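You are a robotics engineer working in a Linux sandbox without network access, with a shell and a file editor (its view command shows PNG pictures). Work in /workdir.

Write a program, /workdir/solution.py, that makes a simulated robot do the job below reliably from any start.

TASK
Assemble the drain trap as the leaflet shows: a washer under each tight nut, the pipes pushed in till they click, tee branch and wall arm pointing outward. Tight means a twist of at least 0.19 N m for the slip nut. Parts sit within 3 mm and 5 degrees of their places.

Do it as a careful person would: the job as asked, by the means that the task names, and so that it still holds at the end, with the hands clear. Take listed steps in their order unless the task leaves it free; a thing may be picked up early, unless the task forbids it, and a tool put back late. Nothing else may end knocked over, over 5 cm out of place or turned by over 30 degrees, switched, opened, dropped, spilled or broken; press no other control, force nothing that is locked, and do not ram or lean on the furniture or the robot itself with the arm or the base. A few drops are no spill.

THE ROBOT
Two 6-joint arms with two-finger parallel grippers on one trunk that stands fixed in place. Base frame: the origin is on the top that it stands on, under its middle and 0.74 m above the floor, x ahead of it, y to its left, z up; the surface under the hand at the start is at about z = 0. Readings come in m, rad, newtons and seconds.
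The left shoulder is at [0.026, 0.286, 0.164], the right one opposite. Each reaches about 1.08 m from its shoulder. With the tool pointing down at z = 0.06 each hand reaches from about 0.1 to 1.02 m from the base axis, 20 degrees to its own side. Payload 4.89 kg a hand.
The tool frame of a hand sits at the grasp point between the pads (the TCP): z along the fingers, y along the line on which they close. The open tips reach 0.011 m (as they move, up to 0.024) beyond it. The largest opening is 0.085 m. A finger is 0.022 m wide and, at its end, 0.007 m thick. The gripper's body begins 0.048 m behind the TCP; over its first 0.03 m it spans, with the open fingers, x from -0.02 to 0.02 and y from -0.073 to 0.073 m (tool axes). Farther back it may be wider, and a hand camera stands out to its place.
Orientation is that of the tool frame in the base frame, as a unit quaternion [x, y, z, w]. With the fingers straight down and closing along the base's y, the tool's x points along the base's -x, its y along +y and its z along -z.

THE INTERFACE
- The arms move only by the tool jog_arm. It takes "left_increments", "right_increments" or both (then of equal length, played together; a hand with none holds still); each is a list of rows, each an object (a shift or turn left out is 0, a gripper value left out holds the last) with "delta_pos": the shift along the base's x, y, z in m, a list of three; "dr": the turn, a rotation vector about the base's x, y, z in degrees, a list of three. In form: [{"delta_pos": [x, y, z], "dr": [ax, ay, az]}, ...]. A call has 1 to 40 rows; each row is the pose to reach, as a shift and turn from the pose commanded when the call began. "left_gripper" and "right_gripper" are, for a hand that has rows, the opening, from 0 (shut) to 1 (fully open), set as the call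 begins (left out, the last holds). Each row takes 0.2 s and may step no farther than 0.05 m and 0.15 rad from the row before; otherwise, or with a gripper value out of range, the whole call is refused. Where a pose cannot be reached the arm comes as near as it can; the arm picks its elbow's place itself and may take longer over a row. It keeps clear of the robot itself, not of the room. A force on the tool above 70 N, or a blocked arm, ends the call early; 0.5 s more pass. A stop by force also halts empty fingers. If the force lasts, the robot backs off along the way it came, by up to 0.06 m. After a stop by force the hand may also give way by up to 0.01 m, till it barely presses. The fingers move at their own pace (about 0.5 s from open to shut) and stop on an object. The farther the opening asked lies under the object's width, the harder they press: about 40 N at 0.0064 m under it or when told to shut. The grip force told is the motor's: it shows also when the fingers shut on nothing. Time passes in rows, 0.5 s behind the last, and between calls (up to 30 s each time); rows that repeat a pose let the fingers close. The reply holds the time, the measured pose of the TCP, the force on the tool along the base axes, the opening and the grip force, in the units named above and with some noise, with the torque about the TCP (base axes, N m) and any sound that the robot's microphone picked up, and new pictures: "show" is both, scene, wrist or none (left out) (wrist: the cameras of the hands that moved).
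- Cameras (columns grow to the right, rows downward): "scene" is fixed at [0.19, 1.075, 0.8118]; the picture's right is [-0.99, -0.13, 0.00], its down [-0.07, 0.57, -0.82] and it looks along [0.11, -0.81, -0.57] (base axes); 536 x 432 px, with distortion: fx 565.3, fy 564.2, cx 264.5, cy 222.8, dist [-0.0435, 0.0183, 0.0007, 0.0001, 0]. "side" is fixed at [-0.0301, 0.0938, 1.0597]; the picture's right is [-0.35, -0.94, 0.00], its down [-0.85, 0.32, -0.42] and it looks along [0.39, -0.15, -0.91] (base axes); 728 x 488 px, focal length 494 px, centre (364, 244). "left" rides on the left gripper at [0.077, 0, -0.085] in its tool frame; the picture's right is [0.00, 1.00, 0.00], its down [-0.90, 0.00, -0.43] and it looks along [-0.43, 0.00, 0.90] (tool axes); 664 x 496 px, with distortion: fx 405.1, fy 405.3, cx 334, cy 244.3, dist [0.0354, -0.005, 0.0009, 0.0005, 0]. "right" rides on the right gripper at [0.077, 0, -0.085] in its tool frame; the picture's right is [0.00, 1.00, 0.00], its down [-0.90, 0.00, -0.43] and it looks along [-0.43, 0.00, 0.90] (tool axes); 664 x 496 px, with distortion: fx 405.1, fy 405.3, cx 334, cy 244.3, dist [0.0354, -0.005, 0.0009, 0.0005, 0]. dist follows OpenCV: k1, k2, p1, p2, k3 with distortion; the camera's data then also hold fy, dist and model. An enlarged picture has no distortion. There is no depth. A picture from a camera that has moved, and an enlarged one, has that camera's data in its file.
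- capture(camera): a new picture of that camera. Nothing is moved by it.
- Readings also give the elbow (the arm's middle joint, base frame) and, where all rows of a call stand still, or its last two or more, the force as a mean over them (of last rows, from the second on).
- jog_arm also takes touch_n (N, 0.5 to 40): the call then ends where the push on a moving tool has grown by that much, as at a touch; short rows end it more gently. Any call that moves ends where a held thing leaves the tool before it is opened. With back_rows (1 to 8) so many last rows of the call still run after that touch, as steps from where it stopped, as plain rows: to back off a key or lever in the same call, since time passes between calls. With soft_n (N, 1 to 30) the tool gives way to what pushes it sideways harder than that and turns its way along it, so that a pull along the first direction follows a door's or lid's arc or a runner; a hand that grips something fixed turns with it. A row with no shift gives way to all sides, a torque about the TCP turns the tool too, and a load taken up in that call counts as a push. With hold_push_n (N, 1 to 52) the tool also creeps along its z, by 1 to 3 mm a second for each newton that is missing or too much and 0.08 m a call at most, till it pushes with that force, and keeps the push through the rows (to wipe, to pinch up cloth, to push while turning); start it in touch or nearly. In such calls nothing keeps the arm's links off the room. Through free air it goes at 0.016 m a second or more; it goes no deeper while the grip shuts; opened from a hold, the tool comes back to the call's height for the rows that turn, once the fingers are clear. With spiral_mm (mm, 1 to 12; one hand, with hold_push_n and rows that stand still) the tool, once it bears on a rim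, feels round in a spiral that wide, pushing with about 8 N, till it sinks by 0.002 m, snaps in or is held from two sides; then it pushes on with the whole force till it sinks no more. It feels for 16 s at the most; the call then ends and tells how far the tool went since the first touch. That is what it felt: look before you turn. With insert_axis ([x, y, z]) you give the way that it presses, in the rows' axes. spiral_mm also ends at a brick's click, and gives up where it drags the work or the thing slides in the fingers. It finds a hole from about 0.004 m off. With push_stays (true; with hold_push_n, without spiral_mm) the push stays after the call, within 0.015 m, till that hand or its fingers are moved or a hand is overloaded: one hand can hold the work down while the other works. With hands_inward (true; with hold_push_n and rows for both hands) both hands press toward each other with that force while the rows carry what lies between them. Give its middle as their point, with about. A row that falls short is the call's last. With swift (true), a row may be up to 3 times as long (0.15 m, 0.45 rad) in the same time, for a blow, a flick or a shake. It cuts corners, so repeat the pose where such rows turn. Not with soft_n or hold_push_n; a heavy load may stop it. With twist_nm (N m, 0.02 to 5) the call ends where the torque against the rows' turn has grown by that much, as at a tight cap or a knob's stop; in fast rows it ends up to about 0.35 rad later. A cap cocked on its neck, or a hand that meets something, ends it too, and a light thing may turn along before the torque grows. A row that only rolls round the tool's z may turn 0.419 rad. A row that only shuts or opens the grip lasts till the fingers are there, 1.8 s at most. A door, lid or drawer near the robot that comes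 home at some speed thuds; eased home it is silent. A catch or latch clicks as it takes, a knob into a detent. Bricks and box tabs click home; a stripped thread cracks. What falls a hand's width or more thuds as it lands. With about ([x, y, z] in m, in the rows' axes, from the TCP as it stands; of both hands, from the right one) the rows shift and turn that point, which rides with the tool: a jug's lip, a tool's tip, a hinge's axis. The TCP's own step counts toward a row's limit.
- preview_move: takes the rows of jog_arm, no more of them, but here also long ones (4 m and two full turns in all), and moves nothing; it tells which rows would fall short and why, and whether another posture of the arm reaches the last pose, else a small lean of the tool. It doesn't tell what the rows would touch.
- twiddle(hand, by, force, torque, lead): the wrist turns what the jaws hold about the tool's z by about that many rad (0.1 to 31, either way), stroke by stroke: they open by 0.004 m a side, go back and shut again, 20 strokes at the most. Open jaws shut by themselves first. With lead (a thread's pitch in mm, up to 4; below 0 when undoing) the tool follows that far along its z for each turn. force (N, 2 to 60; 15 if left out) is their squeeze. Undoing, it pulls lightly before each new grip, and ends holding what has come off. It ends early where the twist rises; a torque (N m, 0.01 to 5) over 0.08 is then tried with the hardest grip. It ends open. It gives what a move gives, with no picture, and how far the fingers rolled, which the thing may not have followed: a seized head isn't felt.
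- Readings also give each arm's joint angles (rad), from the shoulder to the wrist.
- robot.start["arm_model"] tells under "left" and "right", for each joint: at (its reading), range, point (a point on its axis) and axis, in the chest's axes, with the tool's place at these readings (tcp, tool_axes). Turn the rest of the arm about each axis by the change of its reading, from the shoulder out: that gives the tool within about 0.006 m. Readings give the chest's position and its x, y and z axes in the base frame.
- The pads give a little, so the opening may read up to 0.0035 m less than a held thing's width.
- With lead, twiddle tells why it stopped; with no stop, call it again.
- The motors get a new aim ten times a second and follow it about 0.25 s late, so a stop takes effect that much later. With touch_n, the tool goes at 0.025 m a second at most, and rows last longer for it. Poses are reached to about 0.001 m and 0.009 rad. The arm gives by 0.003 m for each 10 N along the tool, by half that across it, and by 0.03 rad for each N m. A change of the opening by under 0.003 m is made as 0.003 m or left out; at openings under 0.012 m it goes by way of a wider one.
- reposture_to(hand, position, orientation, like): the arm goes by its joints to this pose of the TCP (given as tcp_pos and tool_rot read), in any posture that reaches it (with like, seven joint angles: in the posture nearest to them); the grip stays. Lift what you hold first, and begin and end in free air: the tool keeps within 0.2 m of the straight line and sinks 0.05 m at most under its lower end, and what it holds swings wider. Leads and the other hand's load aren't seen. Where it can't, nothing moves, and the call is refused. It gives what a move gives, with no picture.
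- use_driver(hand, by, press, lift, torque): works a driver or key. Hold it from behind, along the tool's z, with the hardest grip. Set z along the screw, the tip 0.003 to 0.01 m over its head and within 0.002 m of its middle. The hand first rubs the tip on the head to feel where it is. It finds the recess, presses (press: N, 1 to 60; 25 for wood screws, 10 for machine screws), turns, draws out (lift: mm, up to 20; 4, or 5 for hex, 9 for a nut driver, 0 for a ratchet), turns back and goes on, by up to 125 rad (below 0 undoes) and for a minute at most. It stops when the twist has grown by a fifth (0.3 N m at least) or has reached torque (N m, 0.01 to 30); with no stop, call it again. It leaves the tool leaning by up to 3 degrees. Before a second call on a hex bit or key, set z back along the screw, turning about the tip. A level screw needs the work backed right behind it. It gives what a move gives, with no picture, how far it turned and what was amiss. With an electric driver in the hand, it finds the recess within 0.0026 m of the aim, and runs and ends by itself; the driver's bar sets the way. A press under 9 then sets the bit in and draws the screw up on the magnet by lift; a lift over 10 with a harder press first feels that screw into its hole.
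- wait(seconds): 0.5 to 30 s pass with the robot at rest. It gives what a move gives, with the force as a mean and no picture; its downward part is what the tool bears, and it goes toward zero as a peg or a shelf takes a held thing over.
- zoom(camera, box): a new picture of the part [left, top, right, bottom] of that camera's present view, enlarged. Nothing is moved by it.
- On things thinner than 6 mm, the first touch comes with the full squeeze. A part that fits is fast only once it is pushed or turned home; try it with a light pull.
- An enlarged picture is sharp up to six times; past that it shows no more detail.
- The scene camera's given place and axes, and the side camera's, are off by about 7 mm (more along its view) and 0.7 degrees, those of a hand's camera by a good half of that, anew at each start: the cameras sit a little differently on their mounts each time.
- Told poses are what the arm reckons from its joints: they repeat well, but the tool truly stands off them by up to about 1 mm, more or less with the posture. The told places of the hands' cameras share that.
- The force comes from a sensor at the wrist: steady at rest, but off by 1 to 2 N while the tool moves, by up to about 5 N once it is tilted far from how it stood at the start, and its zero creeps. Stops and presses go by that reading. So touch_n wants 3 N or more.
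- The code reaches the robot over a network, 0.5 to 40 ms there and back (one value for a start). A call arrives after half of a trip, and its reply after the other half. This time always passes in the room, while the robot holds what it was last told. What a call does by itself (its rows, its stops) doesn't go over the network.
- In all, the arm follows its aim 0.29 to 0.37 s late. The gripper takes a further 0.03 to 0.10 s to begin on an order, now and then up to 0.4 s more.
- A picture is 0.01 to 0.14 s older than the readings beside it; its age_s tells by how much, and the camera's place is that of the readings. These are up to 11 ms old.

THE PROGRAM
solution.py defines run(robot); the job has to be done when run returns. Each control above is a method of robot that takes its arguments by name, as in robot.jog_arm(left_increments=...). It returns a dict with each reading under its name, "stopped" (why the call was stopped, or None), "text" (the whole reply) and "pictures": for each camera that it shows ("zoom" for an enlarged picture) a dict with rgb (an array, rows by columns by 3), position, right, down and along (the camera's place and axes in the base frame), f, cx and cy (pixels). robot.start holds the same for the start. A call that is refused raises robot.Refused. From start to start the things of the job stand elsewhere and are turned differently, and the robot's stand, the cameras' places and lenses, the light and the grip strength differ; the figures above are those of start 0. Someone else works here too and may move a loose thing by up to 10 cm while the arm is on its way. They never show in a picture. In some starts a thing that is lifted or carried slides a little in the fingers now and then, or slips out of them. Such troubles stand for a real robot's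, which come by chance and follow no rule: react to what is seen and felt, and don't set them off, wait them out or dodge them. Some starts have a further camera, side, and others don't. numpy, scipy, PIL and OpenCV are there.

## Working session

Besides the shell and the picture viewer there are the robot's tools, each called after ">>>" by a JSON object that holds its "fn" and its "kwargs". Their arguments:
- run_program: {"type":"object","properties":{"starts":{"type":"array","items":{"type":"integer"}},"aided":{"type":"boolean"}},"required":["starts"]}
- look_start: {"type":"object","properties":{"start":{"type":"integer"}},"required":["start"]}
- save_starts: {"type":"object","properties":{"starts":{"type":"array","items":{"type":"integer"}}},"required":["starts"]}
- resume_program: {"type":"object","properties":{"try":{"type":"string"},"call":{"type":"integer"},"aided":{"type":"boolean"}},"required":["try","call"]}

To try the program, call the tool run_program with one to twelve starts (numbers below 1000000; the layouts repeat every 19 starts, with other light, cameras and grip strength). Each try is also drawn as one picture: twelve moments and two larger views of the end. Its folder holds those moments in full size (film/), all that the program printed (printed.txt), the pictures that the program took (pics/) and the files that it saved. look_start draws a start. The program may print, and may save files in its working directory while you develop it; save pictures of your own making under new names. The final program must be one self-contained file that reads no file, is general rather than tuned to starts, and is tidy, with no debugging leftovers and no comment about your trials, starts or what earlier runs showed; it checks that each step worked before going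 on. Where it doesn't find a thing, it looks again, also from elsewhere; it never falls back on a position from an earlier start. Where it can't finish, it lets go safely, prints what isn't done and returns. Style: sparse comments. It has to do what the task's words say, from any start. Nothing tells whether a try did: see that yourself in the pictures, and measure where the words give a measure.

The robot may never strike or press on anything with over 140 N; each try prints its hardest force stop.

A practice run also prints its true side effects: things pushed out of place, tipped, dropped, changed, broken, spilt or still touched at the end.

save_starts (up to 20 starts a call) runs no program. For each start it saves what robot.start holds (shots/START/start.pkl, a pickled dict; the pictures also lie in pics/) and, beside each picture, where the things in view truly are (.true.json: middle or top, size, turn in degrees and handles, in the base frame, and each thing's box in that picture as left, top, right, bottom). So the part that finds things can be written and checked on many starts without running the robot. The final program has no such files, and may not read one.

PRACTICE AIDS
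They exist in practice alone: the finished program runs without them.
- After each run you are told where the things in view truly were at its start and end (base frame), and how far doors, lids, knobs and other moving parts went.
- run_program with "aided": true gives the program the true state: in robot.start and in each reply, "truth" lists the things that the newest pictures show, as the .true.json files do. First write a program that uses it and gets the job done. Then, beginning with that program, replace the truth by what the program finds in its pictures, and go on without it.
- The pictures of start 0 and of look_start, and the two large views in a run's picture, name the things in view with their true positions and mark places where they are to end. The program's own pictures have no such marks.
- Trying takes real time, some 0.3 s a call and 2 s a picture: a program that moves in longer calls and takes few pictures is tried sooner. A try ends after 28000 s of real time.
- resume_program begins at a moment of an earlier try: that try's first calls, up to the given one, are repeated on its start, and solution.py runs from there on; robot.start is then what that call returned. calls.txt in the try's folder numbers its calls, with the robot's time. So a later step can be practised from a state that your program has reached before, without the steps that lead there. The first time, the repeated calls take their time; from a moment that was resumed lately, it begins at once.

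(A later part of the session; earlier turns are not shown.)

View /workdir/m1.png

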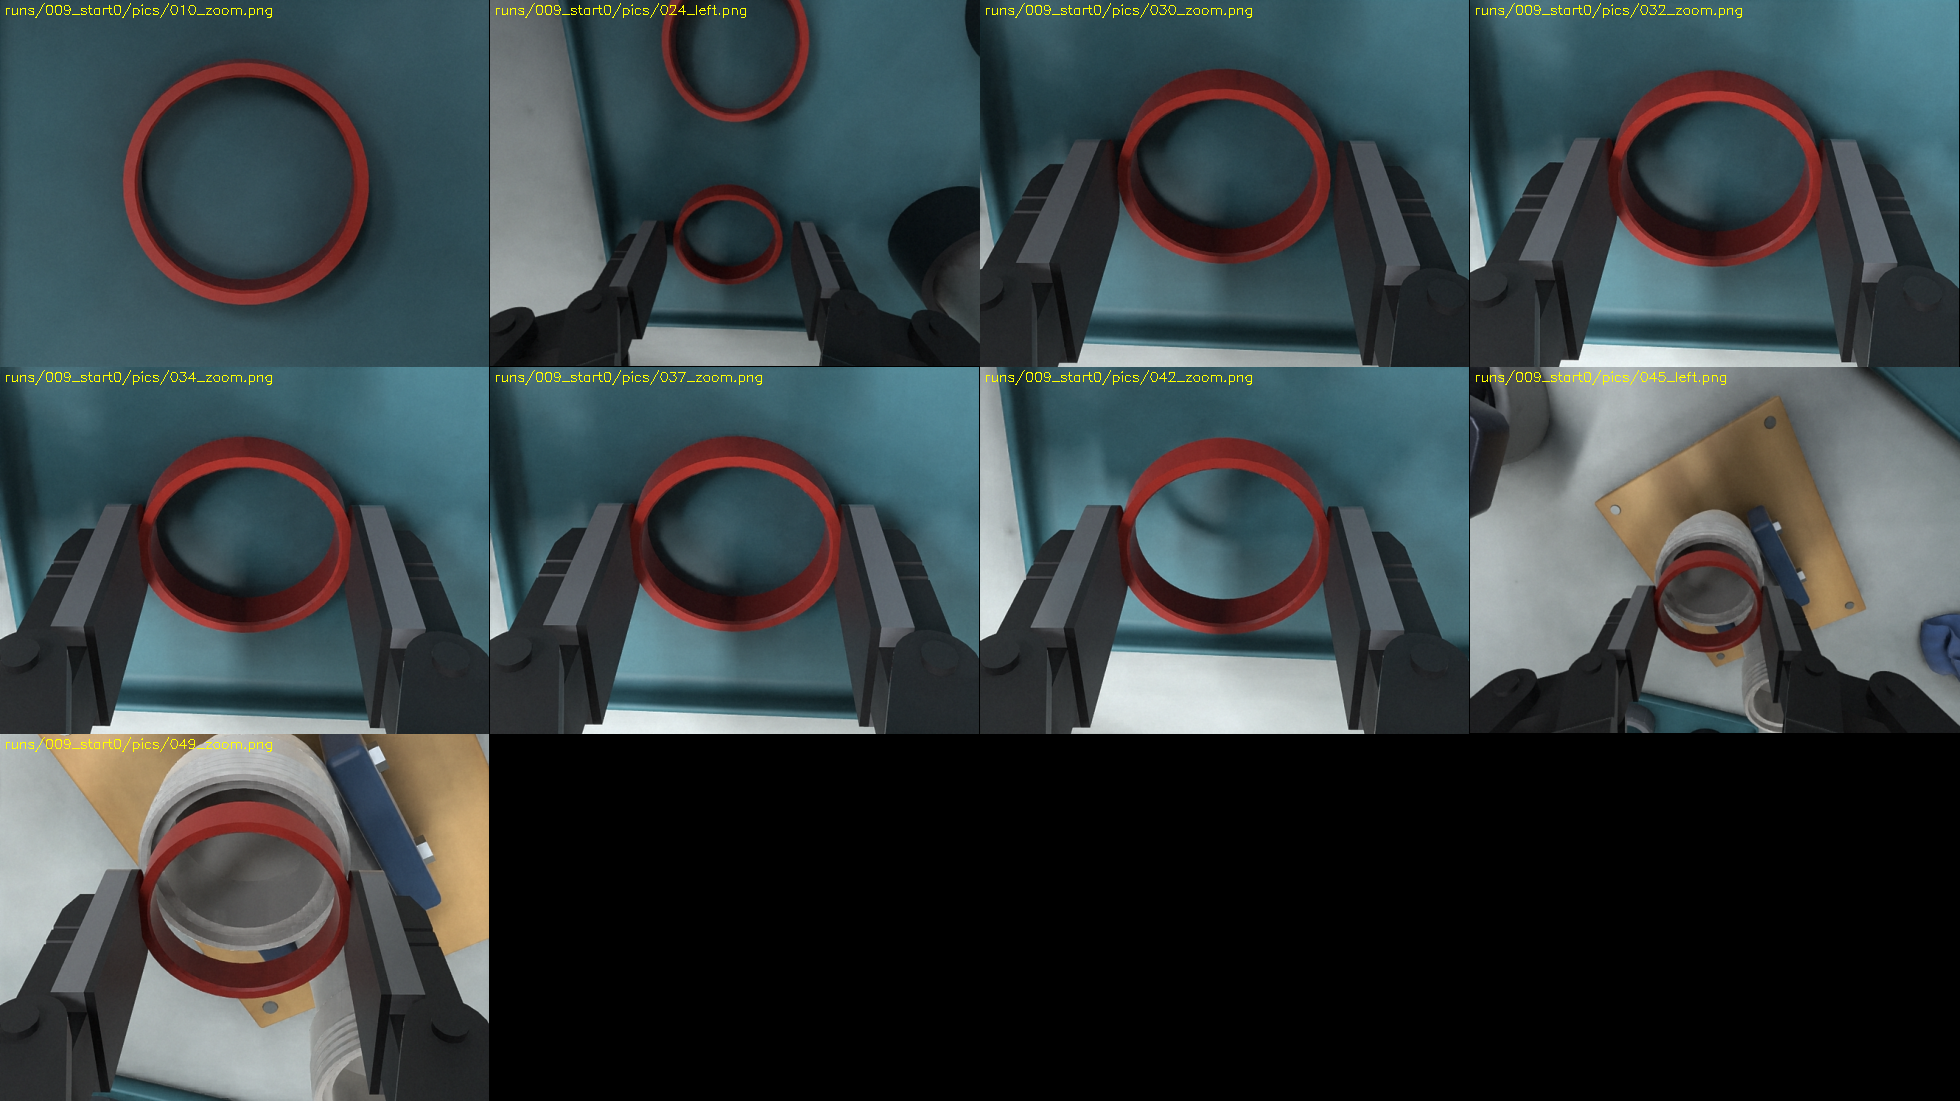

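```bash
cd /workdir && ls && cat src/a_core.py src/b_arm.py src/c_fit.py jbase.py e8.py
```

```text
base.py
cal0.npy
cal1.npy
cal12.npy
cal4.npy
cal9.npy
e1.py
e2.py
e3.py
e4.py
e5.py
e6.py
e7.py
e8.py
jbase.py
kin.py
last.sh
lay.py
m1.png
m2.png
m3.png
mont.py
pics
runs
shots
solution.py
src
start0
t1.py
tools.py
import numpy as np
import cv2
from scipy.spatial.transform import Rotation as Rot

MM = 0.001
UP = np.array([0.0, 0.0, 1.0])
DOWN = np.diag([-1.0, 1.0, -1.0])
CAM_AT = np.array([0.077, 0.0, -0.085])
CAM_TILT = np.radians(25.4)
CAM_AXES = np.array([[0, 1, 0], [-np.cos(CAM_TILT), 0, -np.sin(CAM_TILT)], [-np.sin(CAM_TILT), 0, np.cos(CAM_TILT)]]).T
FULL_OPEN = 0.085


def rot(v):
    return cv2.Rodrigues(np.asarray(v, float))[0]


def rz(deg):
    return rot([0, 0, np.radians(deg)])


def heading(deg):
    return rz(deg)[:, 0]


def bearing(v):
    return float(np.degrees(np.arctan2(v[1], v[0])))


def wrap(deg):
    return (deg + 180.0) % 360.0 - 180.0


def unit(v):
    return v / np.linalg.norm(v)


def vec(x, y, z):
    return np.array([x, y, z], float)


def flat(v):
    return float(np.hypot(v[0], v[1]))


class Pose:
    """A tool pose: pointing down, turned by yaw (degrees, unwrapped), then leant about the base's x and y (degrees)."""

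    def __init__(self, p, yaw=0.0, lean=(0.0, 0.0)):
        self.p = np.array(p, float)
        self.yaw = float(yaw)
        self.lean = np.array(lean, float)
        self.R = rot(np.radians([*self.lean, 0.0])) @ rz(self.yaw) @ DOWN

    @staticmethod
    def of(p, R, near_yaw):
        axis = np.cross(-UP, R[:, 2])
        size = np.linalg.norm(axis)
        lean = axis * (np.arctan2(size, -R[2, 2]) / size if size > 1e-9 else 1.0)
        yaw = bearing((rot(-lean) @ R @ DOWN)[:, 0])
        return Pose(p, near_yaw + wrap(yaw - near_yaw), np.degrees(lean[:2]))

    def moved(self, d):
        return Pose(self.p + d, self.yaw, self.lean)

    def at(self, z):
        return Pose([self.p[0], self.p[1], z], self.yaw, self.lean)

    def toward(self, other, t):
        return Pose(self.p + t * (other.p - self.p), self.yaw + t * (other.yaw - self.yaw),
                    self.lean + t * (other.lean - self.lean))

    def turn_to(self, other):
        return np.radians(abs(other.yaw - self.yaw) + np.linalg.norm(other.lean - self.lean))

    def world(self, local):
        return self.p + np.asarray(local) @ self.R.T

    def local(self, world):
        return (np.asarray(world) - self.p) @ self.R


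def looking_at(target, yaw, dist, pitch=25.0):
    """The tool pose that has the target in the middle of the hand's picture; at pitch 25 the view is straight down."""
    pose = Pose(target, yaw, pitch * rz(yaw)[:2, 1])
    return pose.moved(-pose.R @ (CAM_AT + dist * CAM_AXES[:, 2]))


class Picture:
    def __init__(self, data, mount=None):
        self.rgb = np.asarray(data['rgb'])
        self.h, self.w = self.rgb.shape[:2]
        self.f = np.array([data['f'], data.get('fy', data['f'])], float)
        self.c = np.array([data['cx'], data['cy']], float)
        self.dist = np.array(data['dist'], float) if 'dist' in data else None
        self.told_p = np.array(data['position'], float)
        u, _, vt = np.linalg.svd(np.array([data['right'], data['down'], data['along']], float).T)
        self.told_R = u @ vt
        self.correct(np.zeros(6) if mount is None else mount)
        self.cache = {}

    def correct(self, mount):
        self.p = self.told_p + self.told_R @ mount[:3]
        self.R = self.told_R @ rot(mount[3:])

    def project(self, points):
        d = (np.asarray(points) - self.p) @ self.R
        n = d[..., :2] / np.maximum(d[..., 2:], 1e-3)
        if self.dist is not None:
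            k1, k2, p1, p2, k3 = self.dist
            x, y = np.clip(n[..., 0], -1.6, 1.6), np.clip(n[..., 1], -1.6, 1.6)
            r2 = x * x + y * y
            k = 1 + r2 * (k1 + r2 * (k2 + r2 * k3))
            n = np.stack([x * k + 2 * p1 * x * y + p2 * (r2 + 2 * x * x),
                          y * k + p1 * (r2 + 2 * y * y) + 2 * p2 * x * y], -1)
        return n * self.f + self.c

    def scale(self, point):
        return self.f[0] / max((np.asarray(point) - self.p) @ self.R[:, 2], 1e-3)

    def inside(self, uv, margin=2):
        return ((uv[..., 0] >= margin) & (uv[..., 0] < self.w - margin)
                & (uv[..., 1] >= margin) & (uv[..., 1] < self.h - margin))


class Arm:
    def __init__(self, job, name):
        self.job, self.robot, self.name = job, job.robot, name
        self.side = 1.0 if name == 'left' else -1.0
        self.mount = np.zeros(6)
        self.lens = self.robot.start['pictures'][name]
        model = self.robot.start['arm_model'][name]
        self.base = np.array(model['point'][0]) * [1, 1, 0]
        self.pose = Pose(self.robot.start[name + '_tcp_pos'])
        self.read(self.robot.start)

    def read(self, reply):
        n = self.name
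        self.reply = reply
        self.pose = Pose.of(reply[n + '_tcp_pos'], Rot.from_quat(reply[n + '_tool_rot']).as_matrix(), 0.0)
        self.joints = np.array(reply[n + '_joint angles'])
        by_joints = self.side * np.degrees(self.joints[6] - self.joints[0])
        self.pose = Pose(self.pose.p, by_joints + wrap(self.pose.yaw - by_joints), self.pose.lean)
        self.force = np.array(reply[n + '_wrist_force'])
        self.torque = np.array(reply[n + '_torque'])
        self.width = reply[n + '_grip_width']
        self.squeeze = reply[n + '_gripper_force']
        return reply

    def row(self, pose):
        turn = Rot.from_matrix(pose.R @ self.pose.R.T).as_rotvec(degrees=True)
        return {'delta_pos': [float(v) for v in pose.p - self.pose.p], 'dr': [float(v) for v in turn]}

    def jog(self, poses, opening=None, **options):
        options[self.name + '_increments'] = [self.row(p) for p in poses]
        if opening is not None:
            options[self.name + '_gripper'] = float(np.clip(opening / FULL_OPEN, 0, 1))
        return self.read(self.robot.jog_arm(**options))

    def steps(self, way, step, turn=0.12):
        poses, last = [], self.pose
        for pose in way:
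            n = int(np.ceil(max(np.linalg.norm(pose.p - last.p) / step, last.turn_to(pose) / turn, 1e-3)))
            poses += [last.toward(pose, (i + 1) / n) for i in range(n)]
            last = pose
        return poses

    def move(self, *way, step=0.04, opening=None, rest=0, **options):
        poses = self.steps(way, step)
        poses += poses[-1:] * rest
        for i in range(0, len(poses), 40):
            reply = self.jog(poses[i:i + 40], opening, **options)
            if reply['stopped']:
                return False
        return np.linalg.norm(self.pose.p - way[-1].p) < 0.004 and self.pose.turn_to(way[-1]) < 0.04

    def can(self, *way):
        poses = self.steps(way, 1.0, 1.5)
        text = self.robot.preview_move(**{self.name + '_increments': [self.row(p) for p in poses]})['text']
        self.why = text
        return 'fall short' not in text

    def picture(self):
        return Picture(self.robot.capture(camera=self.name)['pictures'][self.name], self.mount)

    def view(self):
        """The hand camera as it stands now, without a picture."""
        R = self.pose.R @ CAM_AXES
        return Picture(dict(self.lens, position=self.pose.world(CAM_AT), right=R[:, 0], down=R[:, 1], along=R[:, 2]),
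                       self.mount)

    def zoom(self, centre, radius):
        view = self.view()
        uv = view.project(centre)
        half = np.clip(1.1 * radius * view.scale(centre), view.h / 12, view.h / 2) * np.array([view.w / view.h, 1.0])
        uv = np.clip(uv, half, [view.w, view.h] - half)
        box = [int(round(v)) for v in (*(uv - half), *(uv + half))]
        return Picture(self.robot.zoom(camera=self.name, box=box)['pictures']['zoom'], self.mount)

    def rep(self, tag=''):
        r = self.reply
        extra = {k: v for k, v in r.items() if not k.startswith(('left_', 'right_', 'chest')) and k not in ('text', 'truth', 'pictures', 'clock') and v is not None and 'joints allow' not in k}
        print(tag, self.name[0], 't%.1f' % r['clock'], (self.pose.p * 1000).round(1), 'yaw %.1f' % self.pose.yaw, self.pose.lean.round(1), 'F', self.force, 'T', self.torque, 'w %.1f' % (self.width * 1000), 'g', self.squeeze, extra)


def sample(image, uv):
    uv = np.asarray(uv, np.float32)
    rows = uv.reshape(-1, uv.shape[-2], 2) if uv.ndim > 2 else uv[None]
    out = cv2.remap(image, rows[..., 0].copy(), rows[..., 1].copy(), cv2.INTER_LINEAR, borderMode=cv2.BORDER_REPLICATE)
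    return out.reshape(uv.shape[:-1] + image.shape[2:])


def channel(pic, name):
    """'light' is the logarithm of brightness; 'red', 'teal' and 'warm' are colour ratios that shade does not change."""
    if name not in pic.cache:
        rgb = cv2.GaussianBlur(pic.rgb.astype(np.float32), (0, 0), 1.0)
        r, g, b = (np.log(rgb[..., i] + 12.0) for i in range(3))
        pic.cache.update(light=np.log(rgb.mean(2) + 12.0), red=r - (g + b) / 2, warm=r - b, R=r)
    return pic.cache[name]


def frame_of(axis):
    axis = unit(np.asarray(axis, float))
    side = unit(np.cross([0.0, 1.0, 0.0] if abs(axis[1]) < 0.9 else [1.0, 0.0, 0.0], axis))
    return np.stack([side, np.cross(axis, side), axis], 1)


class Curve:
    """Points on an edge, their tangents, and the way across the edge in which the named channel grows."""

    def __init__(self, points, tangents, rising, name='light', use=None):
        self.points, self.tangents, self.rising, self.name = points, tangents, rising, name
        self.use = np.ones(len(points), bool) if use is None else use


def circle(centre, axis, radius, height, sign, name='light', n=72):
    """Sign +1: the channel grows outward; -1: inward."""
    F = frame_of(axis)
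    a = np.linspace(0, 2 * np.pi, n, endpoint=False)[:, None]
    out = np.cos(a) * F[:, 0] + np.sin(a) * F[:, 1]
    return Curve(centre + height * F[:, 2] + radius * out, np.cross(F[:, 2], out), sign * out, name)


def find_edges(pic, curve, reach, hidden=None):
    """For each point of the curve, the best edge within reach (m): picture points, normals and weights."""
    uv = pic.project(curve.points)
    along = pic.project(curve.points + 1e-4 * curve.tangents) - uv
    along /= np.linalg.norm(along, axis=1, keepdims=True) + 1e-12
    normal = along[:, ::-1] * [1, -1]
    normal *= np.sign(np.sum(normal * (pic.project(curve.points + 1e-4 * curve.rising) - uv), 1))[:, None]
    span = max(2.0, reach * pic.scale(curve.points.mean(0)))
    s = np.arange(-np.ceil(span) - 1.5, np.ceil(span) + 1.6, 0.5)
    image = channel(pic, curve.name)
    lines = uv[:, None] + s[None, :, None] * normal[:, None]
    profile = np.mean([sample(image, lines + t * along[:, None]) for t in (-3, -1.5, 0, 1.5, 3)], 0)
    slope = profile[:, 4:] - profile[:, :-4]
    s = s[2:-2]
    peak = (slope[:, 1:-1] >= slope[:, :-2]) & (slope[:, 1:-1] > slope[:, 2:])
    merit = np.where(peak, np.sqrt(np.clip(slope[:, 1:-1], 0, 0.25)), 0) * np.exp(-0.5 * (s[1:-1] / span) ** 2)
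    k = merit.argmax(1) + 1
    i = np.arange(len(k))
    a, b, c = slope[i, k - 1], slope[i, k], slope[i, k + 1]
    offset = s[k] + 0.25 * (a - c) / np.minimum(a - 2 * b + c, -1e-9)
    seen = curve.use & pic.inside(uv, 4)
    if hidden is not None:
        seen &= ~hidden(pic, curve.points)
    weight = np.clip((b - 0.012) / 0.06, 0, 1) * (merit.max(1) > 0) * seen
    return uv + np.clip(offset, -span, span)[:, None] * normal, normal, weight, seen


class Fit:
    """Fits model(x), a list of (picture, curve), to the edges in the pictures; spread holds x near its first value."""

    def __init__(self, model, x, spread, reaches, hidden=None, prior=None):
        x, spread = np.array(x, float), np.array(spread, float)
        prior = x.copy() if prior is None else prior
        for reach in reaches:
            edges = [find_edges(pic, curve, reach, hidden) for pic, curve in model(x)]
            scales = [pic.scale(curve.points.mean(0)) for pic, curve in model(x)]
            weight = np.concatenate([e[2] for e in edges])

            def misses(v):
                return np.concatenate([np.sum((pic.project(curve.points) - e[0]) * e[1], 1) / k
                                       for (pic, curve), e, k in zip(model(v), edges, scales)])

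            r0 = misses(x)
            J = np.stack([(misses(x + d) - r0) / 1e-3 for d in np.diag(spread * 1e-3)], 1)
            step = np.zeros(len(x))
            for soft in reach * np.array([1, 0.5, 0.3, 0.2, 0.2]):
                w = weight / (1 + ((r0 + J @ step) / soft) ** 2) ** 2 / (0.5 * MM) ** 2
                H = J.T @ (w[:, None] * J) + np.eye(len(x))
                step = -np.linalg.solve(H, J.T @ (w * r0) + (x - prior) / spread)
            x = x + step * spread
        self.x = x
        self.miss = misses(x)
        self.weight = weight
        seen = np.concatenate([e[3] for e in edges])
        limit = np.concatenate([np.full(len(e[2]), max(0.2 * MM, 0.7 / k)) for e, k in zip(edges, scales)])
        good = (weight > 0.1) & (np.abs(self.miss) < limit)
        self.count = int(good.sum())
        self.share = self.count / max(seen.sum(), 1)
        self.rms = float(np.sqrt(np.mean(self.miss[good] ** 2))) if self.count else np.inf
        self.parts = [p.sum() / max(e[3].sum(), 1) for p, e in zip(np.split(good, np.cumsum([len(e[2]) for e in edges])), edges)]
import pickle
np.set_printoptions(suppress=True, linewidth=200, precision=2)
class J:
    def __init__(s, robot):
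        s.robot = robot; s.L = Arm(s,'left'); s.R = Arm(s,'right')
def truth(robot, name):
    return [t for t in robot.start['truth'] if t['name']==name]
def prepare(j):
    for a in (j.L, j.R):
        up = a.pose.at(max(0.33,a.pose.p[2]))
        way = [up, Pose([0.38, a.side*0.3, 0.34])]
        if a.pose.p[1]*a.side>0.5: way.insert(1,Pose([0.42,a.side*0.55,0.34]))
        a.move(*way)
    a=j.R
    a.move(Pose([0.36,-0.12,0.36]), Pose([0.27,-0.08,0.55]), Pose([0.25,-0.05,0.78],0,[30,-30]))
def settle(a, pose, **kw):
    a.move(pose, rest=2, **kw)
    for i in range(3):
        if np.linalg.norm(a.pose.p-pose.p)<0.00025 and a.pose.turn_to(pose)<0.004: break
        a.jog([pose]*2)
def ringfit(a, c, edges, rad, free=(3,3,1), tilt=0.001, pic=None, reaches=(2,1.2,0.7,0.4,0.4)):
    pic = pic or a.zoom(c, rad)
    f = Fit(lambda x: [(pic, circle(x[:3], [x[3],x[4],1], *e)) for e in edges], [*c,0,0], [*(np.array(free)*MM),tilt,tilt], np.array(reaches)*MM)
    print('  fit', f.x[:3]*1e3, np.degrees(f.x[3:]), 'share %.2f rms %.3f'%(f.share,f.rms*1e3), np.array(f.parts[:-1]))
    return f.x[:3]
WASH=[(0.022,0,-1,'red'),(0.0197,0,1,'R')]
SOCK=[(0.02475,0,-1),(0.0228,0,1),(0.0194,-0.003,1)]
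NUT=[(0.027,0,-1),(0.0203,0,1)]
CAL=np.array( [0.003873, -0.000372, 0.003992, -0.00058, -0.005867, -0.008987, 0.221581, -0.012258, 0.11874, -30.959274, 0.046055, 0.024754, 0.022852, 0.019463, -0.00293] )
def run(robot):
    j = J(robot); a = j.L; a.mount = CAL[:6]
    prepare(j)
    A = CAL[6:9]-0.046*heading(CAL[9])
    W = vec(0.245,0.197,0.013)
    settle(a, looking_at(W,-90,0.25,15)); a.rep()
    W = ringfit(a, W, WASH, 0.03)
    for w in (0.07, 0.052):
        a.move(Pose([*W[:2],0.12],-90), Pose([*W[:2],0.036],-90), opening=w, rest=2); a.rep('above')
        a.move(a.pose.at(0.015), step=0.001, touch_n=3); a.rep('touch')
        a.read(robot.wait(seconds=0.5)); a.rep('wait')
        z = a.pose.p[2]
        a.move(a.pose.moved([0,0,-0.002]),rest=3); a.rep('-2')
        a.move(a.pose.at(0.04))
    settle(a, Pose([*W[:2],0.0305],-90), show='wrist'); a.rep('grasp')
    for w in (0.047,0.043,0.040,0.037):
        a.jog([a.pose]*3, w); a.rep('w%g'%w)
        a.zoom(W,0.035)
    settle(a, a.pose.at(0.05)); a.rep('lift')
    c = ringfit(a, W+[0,0,0.0195], WASH, 0.035, tilt=0.1); print(a.pose.local(c)*1e3)
    a.move(a.pose.at(0.18), Pose([*A[:2],0.18],-60)); 
    settle(a, Pose([*A[:2],0.118+0.006+0.0175+0.012],-60), show='wrist'); a.rep('hover')
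    c = ringfit(a, a.pose.world([0,0,0.0175]), WASH, 0.035, tilt=0.1); print(a.pose.local(c)*1e3)
```

```bash
cd /workdir && cat t1.py kin.py tools.py last.sh mont.py lay.py; cat runs/009_start0/calls.txt | cut -c1-200
```

```text
from tools import *
np.set_printoptions(suppress=True,linewidth=200,precision=2)
rows=[]
for s in (0,1,4,9,12):
    t=truths(s)['clamped trap bend'][0]; T=vec(*t['centre'][:2],0.118); u=heading(t['yaw'])
    pics=[load(f) for f in sorted(glob.glob(f'runs/008_start{s}/pics/*zoom.png'))]
    def curves(c,g): return [circle(c,UP,g[0],0,-1),circle(c,UP,g[1],0,1),circle(c,UP,g[2],g[3],1)]
    g0=np.array([24.4,22.6,19.6,-4])*MM
    # coarse: per picture shift search
    obs=[]
    for p in pics:
        best=None
        gx=cv2.Sobel(channel(p,'light'),cv2.CV_32F,1,0)/8; gy=cv2.Sobel(channel(p,'light'),cv2.CV_32F,0,1)/8
        cs=[cv for k in (-1,1) for cv in curves(T+k*0.045*u,g0)]
        uv=np.concatenate([p.project(c.points) for c in cs]); nn=np.concatenate([p.project(c.points+1e-4*c.rising) for c in cs])-uv; nn/=np.linalg.norm(nn,axis=1,keepdims=True)
        G=cv2.GaussianBlur(np.dstack([gx,gy]),(0,0),1.5)
        sh=np.stack(np.meshgrid(np.arange(-50,51,2),np.arange(-50,51,2)),-1).reshape(-1,2)
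        sc=np.clip((sample(G,uv[None]+sh[:,None])*nn).sum(-1),-0.02,0.02).sum(1)
        obs.append(sh[sc.argmax()])
    from scipy.optimize import least_squares
    def res(x):
        r=[]
        for p,o in zip(pics,obs):
            p.correct(np.zeros(6)); tgt=p.project(T)+o; p.correct(x[:6]); r+=list(p.project(T+[*x[6:8],0])-tgt)
        return np.r_[r,x[:3]/0.004,x[3:6]/0.007]
    x=least_squares(res,np.zeros(8)).x
    def model(x):
        out=[]
        for p in pics:
            p.correct(x[:6])
            for k in (-1,1): out+=[(p,c) for c in curves(x[6:9]+k*x[10]*heading(x[9]),x[11:15])]
        return out
    x0=np.r_[x[:6],T+[*x[6:8],0],t['yaw'],0.045,g0]
    f=Fit(model,x0,[.004]*3+[.007]*3+[.01,.01,.01,3,.002]+[.001]*4,np.array([1.5,1,0.7,0.5,0.4,0.4])*MM)
    x=f.x; print(s,'mount',x[:3]*1e3,np.degrees(x[3:6]),'dT',(x[6:9]-T)*1e3,'yaw %.2f'%x[9],'geo',x[10:]*1e3,'share %.2f rms %.3f'%(f.share,f.rms*1e3)); print(np.array(f.parts).reshape(-1,6).T)
    np.save(f'cal{s}.npy',x)
    if s in (0,9):
        model(x)
        for p in (pics[0],pics[1]): rows.append(np.hstack([unwrap(p,x[6:9]+k*x[10]*heading(x[9]),UP,0.016,0.028) for k in (-1,1)]))
cv2.imwrite('m1.png',np.vstack(rows)[:,:,::-1])
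class Chain:
    def __init__(s, start, h):
        m = start['arm_model'][h]
        s.at = np.array(m['at']); s.range = np.array(m['range'])
        o = np.array(start['chest position'])
        s.pt = np.array(m['point']) + o; s.ax = np.array(m['axis'])
        s.tcp = np.array(m['tcp']) + o; s.R0 = np.array(m['tool_axes']).T
    def fk(s, q):
        R = np.eye(3); t = np.zeros(3); pts = []; axs = []
        for i in range(7):
            pts.append(R @ s.pt[i] + t); axs.append(R @ s.ax[i])
            if i == 2: continue
            Ri = Rot.from_rotvec(s.ax[i] / np.linalg.norm(s.ax[i]) * (q[i] - s.at[i])).as_matrix()
            t = t + R @ (s.pt[i] - Ri @ s.pt[i]); R = R @ Ri
        return R @ s.tcp + t, R @ s.R0, np.array(pts), np.array(axs)
import json,sys,glob,os,pickle
import numpy as np, cv2
exec(open('/workdir/src/a_core.py').read())
def load(f, mount=None):
    d=json.load(open(f.replace('.png','.json'))); d['rgb']=cv2.imread(f.replace('.json','.png'))[:,:,::-1].copy()
    return Picture(d, mount)
def ray(p,uv):
    n=(np.array(uv,float)-p.c)/p.f
    if p.dist is not None:
        n=cv2.undistortPoints(np.array([[uv]],float),np.array([[p.f[0],0,p.c[0]],[0,p.f[1],p.c[1]],[0,0,1]]),p.dist)[0,0]
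    return unit(p.R@np.array([*n,1]))
def tri(*obs):
    A=np.zeros((3,3));b=np.zeros(3)
    for p,uv in obs:
        d=ray(p,uv);M=np.eye(3)-np.outer(d,d);A+=M;b+=M@p.p
    return np.linalg.solve(A,b)
def onplane(p,uv,ax,val):
    d=ray(p,uv); return p.p+d*(val-p.p[ax])/d[ax]
for f in ('c_fit',): exec(open(f'/workdir/src/{f}.py').read())
def unwrap(pic,c,axis,r0,r1,h=0,n=720,res=0.05):
    F=frame_of(axis); a=np.linspace(0,2*np.pi,n,endpoint=False); r=np.arange(r0,r1,res*MM)
    out=np.cos(a)[:,None]*F[:,0]+np.sin(a)[:,None]*F[:,1]
    return sample(pic.rgb,pic.project(c+h*F[:,2]+r[:,None,None]*out[None]))
def truths(s):
    T={}
    for f in glob.glob(f'/workdir/shots/{s%19}/pics/*.true.json'):
        for t in json.load(open(f))['things']: T[(t['name'],tuple(t['centre']))]=t
    out={}
    for t in T.values(): out.setdefault(t['name'],[]).append(t)
    return out
# last.sh cols width [from count]
P=${RUN:-$(ls -d runs/* | tail -1)}/pics;  F=($(ls $P/*.png | grep -v 000_)); python3 mont.py m1.png $1 $2 ${F[@]:${3:-0}:${4:-20}}; echo $P ${#F[@]}
import sys,cv2,numpy as np
def mont(files,out,cols=3,w=640):
    ims=[]
    for f in files:
        im=cv2.imread(f) if isinstance(f,str) else f
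        h=int(w*0.75)
        s=min(w/im.shape[1],h/im.shape[0])
        im=cv2.resize(im,None,fx=s,fy=s,interpolation=cv2.INTER_AREA if s<1 else cv2.INTER_CUBIC)
        c=np.zeros((h,w,3),np.uint8); c[:min(h,im.shape[0]),:min(w,im.shape[1])]=im[:h,:w]
        if isinstance(f,str): cv2.putText(c,f[-34:],(4,14),0,0.45,(0,255,255),1)
        ims.append(c)
    while len(ims)%cols: ims.append(np.zeros_like(ims[0]))
    cv2.imwrite(out,np.vstack([np.hstack(ims[i:i+cols]) for i in range(0,len(ims),cols)]))
if __name__=='__main__':
    mont(sys.argv[4:],sys.argv[1],int(sys.argv[2]),int(sys.argv[3]))
import json,glob,pickle
for s in range(19):
    T={}
    for f in glob.glob(f'shots/{s}/pics/*.true.json'):
        for t in json.load(open(f))['things']:
            T[(t['name'],tuple(t['centre']))]=t
    d=pickle.load(open(f'shots/{s}/start.pkl','rb'))
    print('==',s,list(d['pictures']),d['left_tcp_pos'],d['right_tcp_pos'],d['chest position'], d['pictures']['scene']['position'],d['pictures']['scene']['rgb'].shape,d['pictures']['left']['rgb'].shape,d['pictures']['left']['f'])
    for k in sorted(T):
        t=T[k]
        print('  ',t['name'],t['centre'],t.get('size'),t.get('yaw'))
1 2.1 s jog_arm
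2 4.2 s jog_arm
3 8.5 s jog_arm
4 12.8 s jog_arm
5 13.9 s jog_arm
6 15.0 s jog_arm
7 16.1 s jog_arm
8 16.1 s zoom
9 18.4 s jog_arm
10 22.6 s jog_arm
11 23.6 s wait
12 25.1 s jog_arm
13 25.9 s jog_arm
14 28.2 s jog_arm
15 31.6 s jog_arm
16 32.6 s wait
17 34.1 s jog_arm
18 35.0 s jog_arm
19 36.3 s jog_arm
20 37.4 s jog_arm
21 38.5 s jog_arm
22 39.6 s jog_arm
23 40.9 s jog_arm
24 40.9 s zoom
25 42.8 s jog_arm
26 42.8 s zoom
27 44.1 s jog_arm
28 44.1 s zoom
29 45.4 s jog_arm
30 45.4 s zoom
31 46.7 s jog_arm
32 47.8 s jog_arm
33 48.9 s jog_arm
34 49.9 s jog_arm
35 49.9 s zoom
36 52.5 s jog_arm
37 53.8 s jog_arm
38 54.9 s jog_arm
39 55.9 s jog_arm
40 57.0 s jog_arm
41 57.0 s zoom
```

View /workdir/start0/pics/000_side.png

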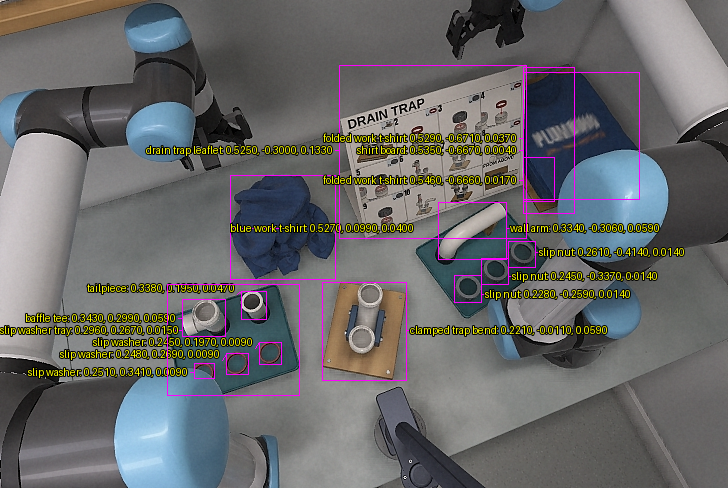

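```bash
cd /workdir && RUN=runs/009_start0 bash last.sh 3 520 3 9; ls runs/003_start0/pics | grep png | tr '\n' ' '; cat runs/009_start0/printed.txt | tail -30
```

```text
runs/009_start0/pics 9
000_left.png 000_right.png 000_scene.png 000_side.png 001_left.png 002_zoom.png 003_zoom.png 004_left.png 006_zoom.png 007_zoom.png 008_left.png 009_zoom.png 010_zoom.png 011_zoom.png 013_left.png 015_zoom.png 016_zoom.png 017_zoom.png 018_left.png 019_zoom.png 020_zoom.png 021_left.png 022_zoom.png 026_right.png 027_zoom.png 028_zoom.png 029_right.png 031_zoom.png 032_zoom.png 033_right.png 034_zoom.png 035_right.png 036_zoom.png 037_zoom.png 038_zoom.png 039_zoom.png  l t16.1 [245.3 189.8 157.3] yaw -90.0 [15.2 -0.1] F [-0.2 -1.  -0.4] T [ 0.13 -0.04  0.  ] w 85.1 g 0.1 {}
  fit [245.69 196.01  13.2 ] [-0.  0.] share 0.56 rms 0.096 [0.42]
above l t18.4 [245.1 195.9  35.8] yaw -90.0 [-0.1 -0.2] F [-0.2  0.3  0.4] T [-0.06 -0.04 -0.01] w 70.4 g 0.1 {}
touch l t22.6 [245.5 195.8  20.4] yaw -90.0 [-0.1 -0.2] F [-0.2  0.   1. ] T [-0.01 -0.01  0.01] w 70.4 g 0.1 {'stopped': "stopped in row 18 (left hand): the force on the tool changed by as much as was asked; the commanded pose now lies on the row's line, as far along as the tool got", 'stopped in row 18 (left hand)': "the force on the tool changed by as much as was asked; the commanded pose now lies on the row's line, as far along as the tool got"}
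wait l t23.6 [245.4 195.8  20.5] yaw -90.0 [-0.1 -0.2] F [-0.4 -0.1  0.7] T [ 0.01 -0.01  0.01] w 70.4 g 0.2 {}
-2 l t25.1 [245.7 195.8  20.1] yaw -90.0 [-0.2 -0. ] F [-0.6  1.   5.9] T [0.01 0.19 0.01] w 70.7 g 1.3 {}
above l t28.2 [245.5 195.6  36.8] yaw -90.0 [0.1 0.2] F [-0.4  0.2  0.4] T [-0.05 -0.06  0.  ] w 52.5 g 0.0 {}
touch l t31.6 [246.1 195.6  24.8] yaw -90.0 [0.2 0.2] F [0.  0.4 0.9] T [-0.06  0.    0.  ] w 52.5 g 0.0 {'stopped': "stopped in row 14 (left hand): the force on the tool changed by as much as was asked; the commanded pose now lies on the row's line, as far along as the tool got", 'stopped in row 14 (left hand)': "the force on the tool changed by as much as was asked; the commanded pose now lies on the row's line, as far along as the tool got"}
wait l t32.6 [246.1 195.6  24.8] yaw -90.0 [0.1 0.2] F [0.  0.3 0.6] T [-0.09 -0.02  0.  ] w 52.5 g 0.5 {}
-2 l t34.1 [246.3 195.6  24.6] yaw -90.0 [0.1 0.1] F [-0.8  1.5  6.1] T [-0.12 -0.11 -0.01] w 52.5 g 1.1 {}
grasp l t39.6 [245.9 195.2  30.5] yaw -90.0 [0.3 0.2] F [ 0.1  0.1 -0.1] T [-0.04  0.02  0.01] w 52.5 g 0.1 {}
w0.047 l t40.9 [245.9 195.2  30.4] yaw -90.0 [0.3 0.2] F [ 0.   0.1 -0.3] T [-0.03  0.    0.01] w 47.4 g 0.0 {}
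w0.043 l t42.8 [245.9 195.2  30.4] yaw -90.0 [0.3 0.2] F [ 0.1 -0.1 -0.3] T [-0.02  0.01  0.01] w 44.2 g 2.5 {'stopped': 'stopped in row 3 (left hand): the held thing left the tool; the commanded pose is now the measured one', 'stopped in row 3 (left hand)': 'the held thing left the tool; the commanded pose is now the measured one'}
w0.04 l t44.1 [245.9 195.2  30.3] yaw -90.0 [0.3 0.2] F [ 0.2  0.  -0.2] T [-0.04  0.04  0.01] w 44.2 g 17.8 {}
w0.037 l t45.4 [245.9 195.2  30.2] yaw -90.0 [0.3 0.2] F [ 0.1 -0.1 -0.2] T [-0.02  0.02  0.  ] w 44.2 g 38.4 {}
lift l t49.9 [245.7 195.3  50.2] yaw -90.0 [0.3 0.2] F [ 0.   0.1 -0.2] T [-0.04 -0.01 -0.02] w 44.2 g 38.5 {}
  fit [246.28 195.46  32.8 ] [1.02 0.48] share 0.59 rms 0.066 [0.28]
[ 0.06  0.63 17.4 ]
hover l t57.0 [182.7  11.5 153.4] yaw -60.3 [-0.2  0.1] F [0.1 0.3 0.2] T [-0.06  0.    0.01] w 44.2 g 38.1 {}
  fit [183.36  11.56 136.01] [0.44 2.55] share 0.56 rms 0.095 [0.71]
[-0.24  0.66 17.39]
```

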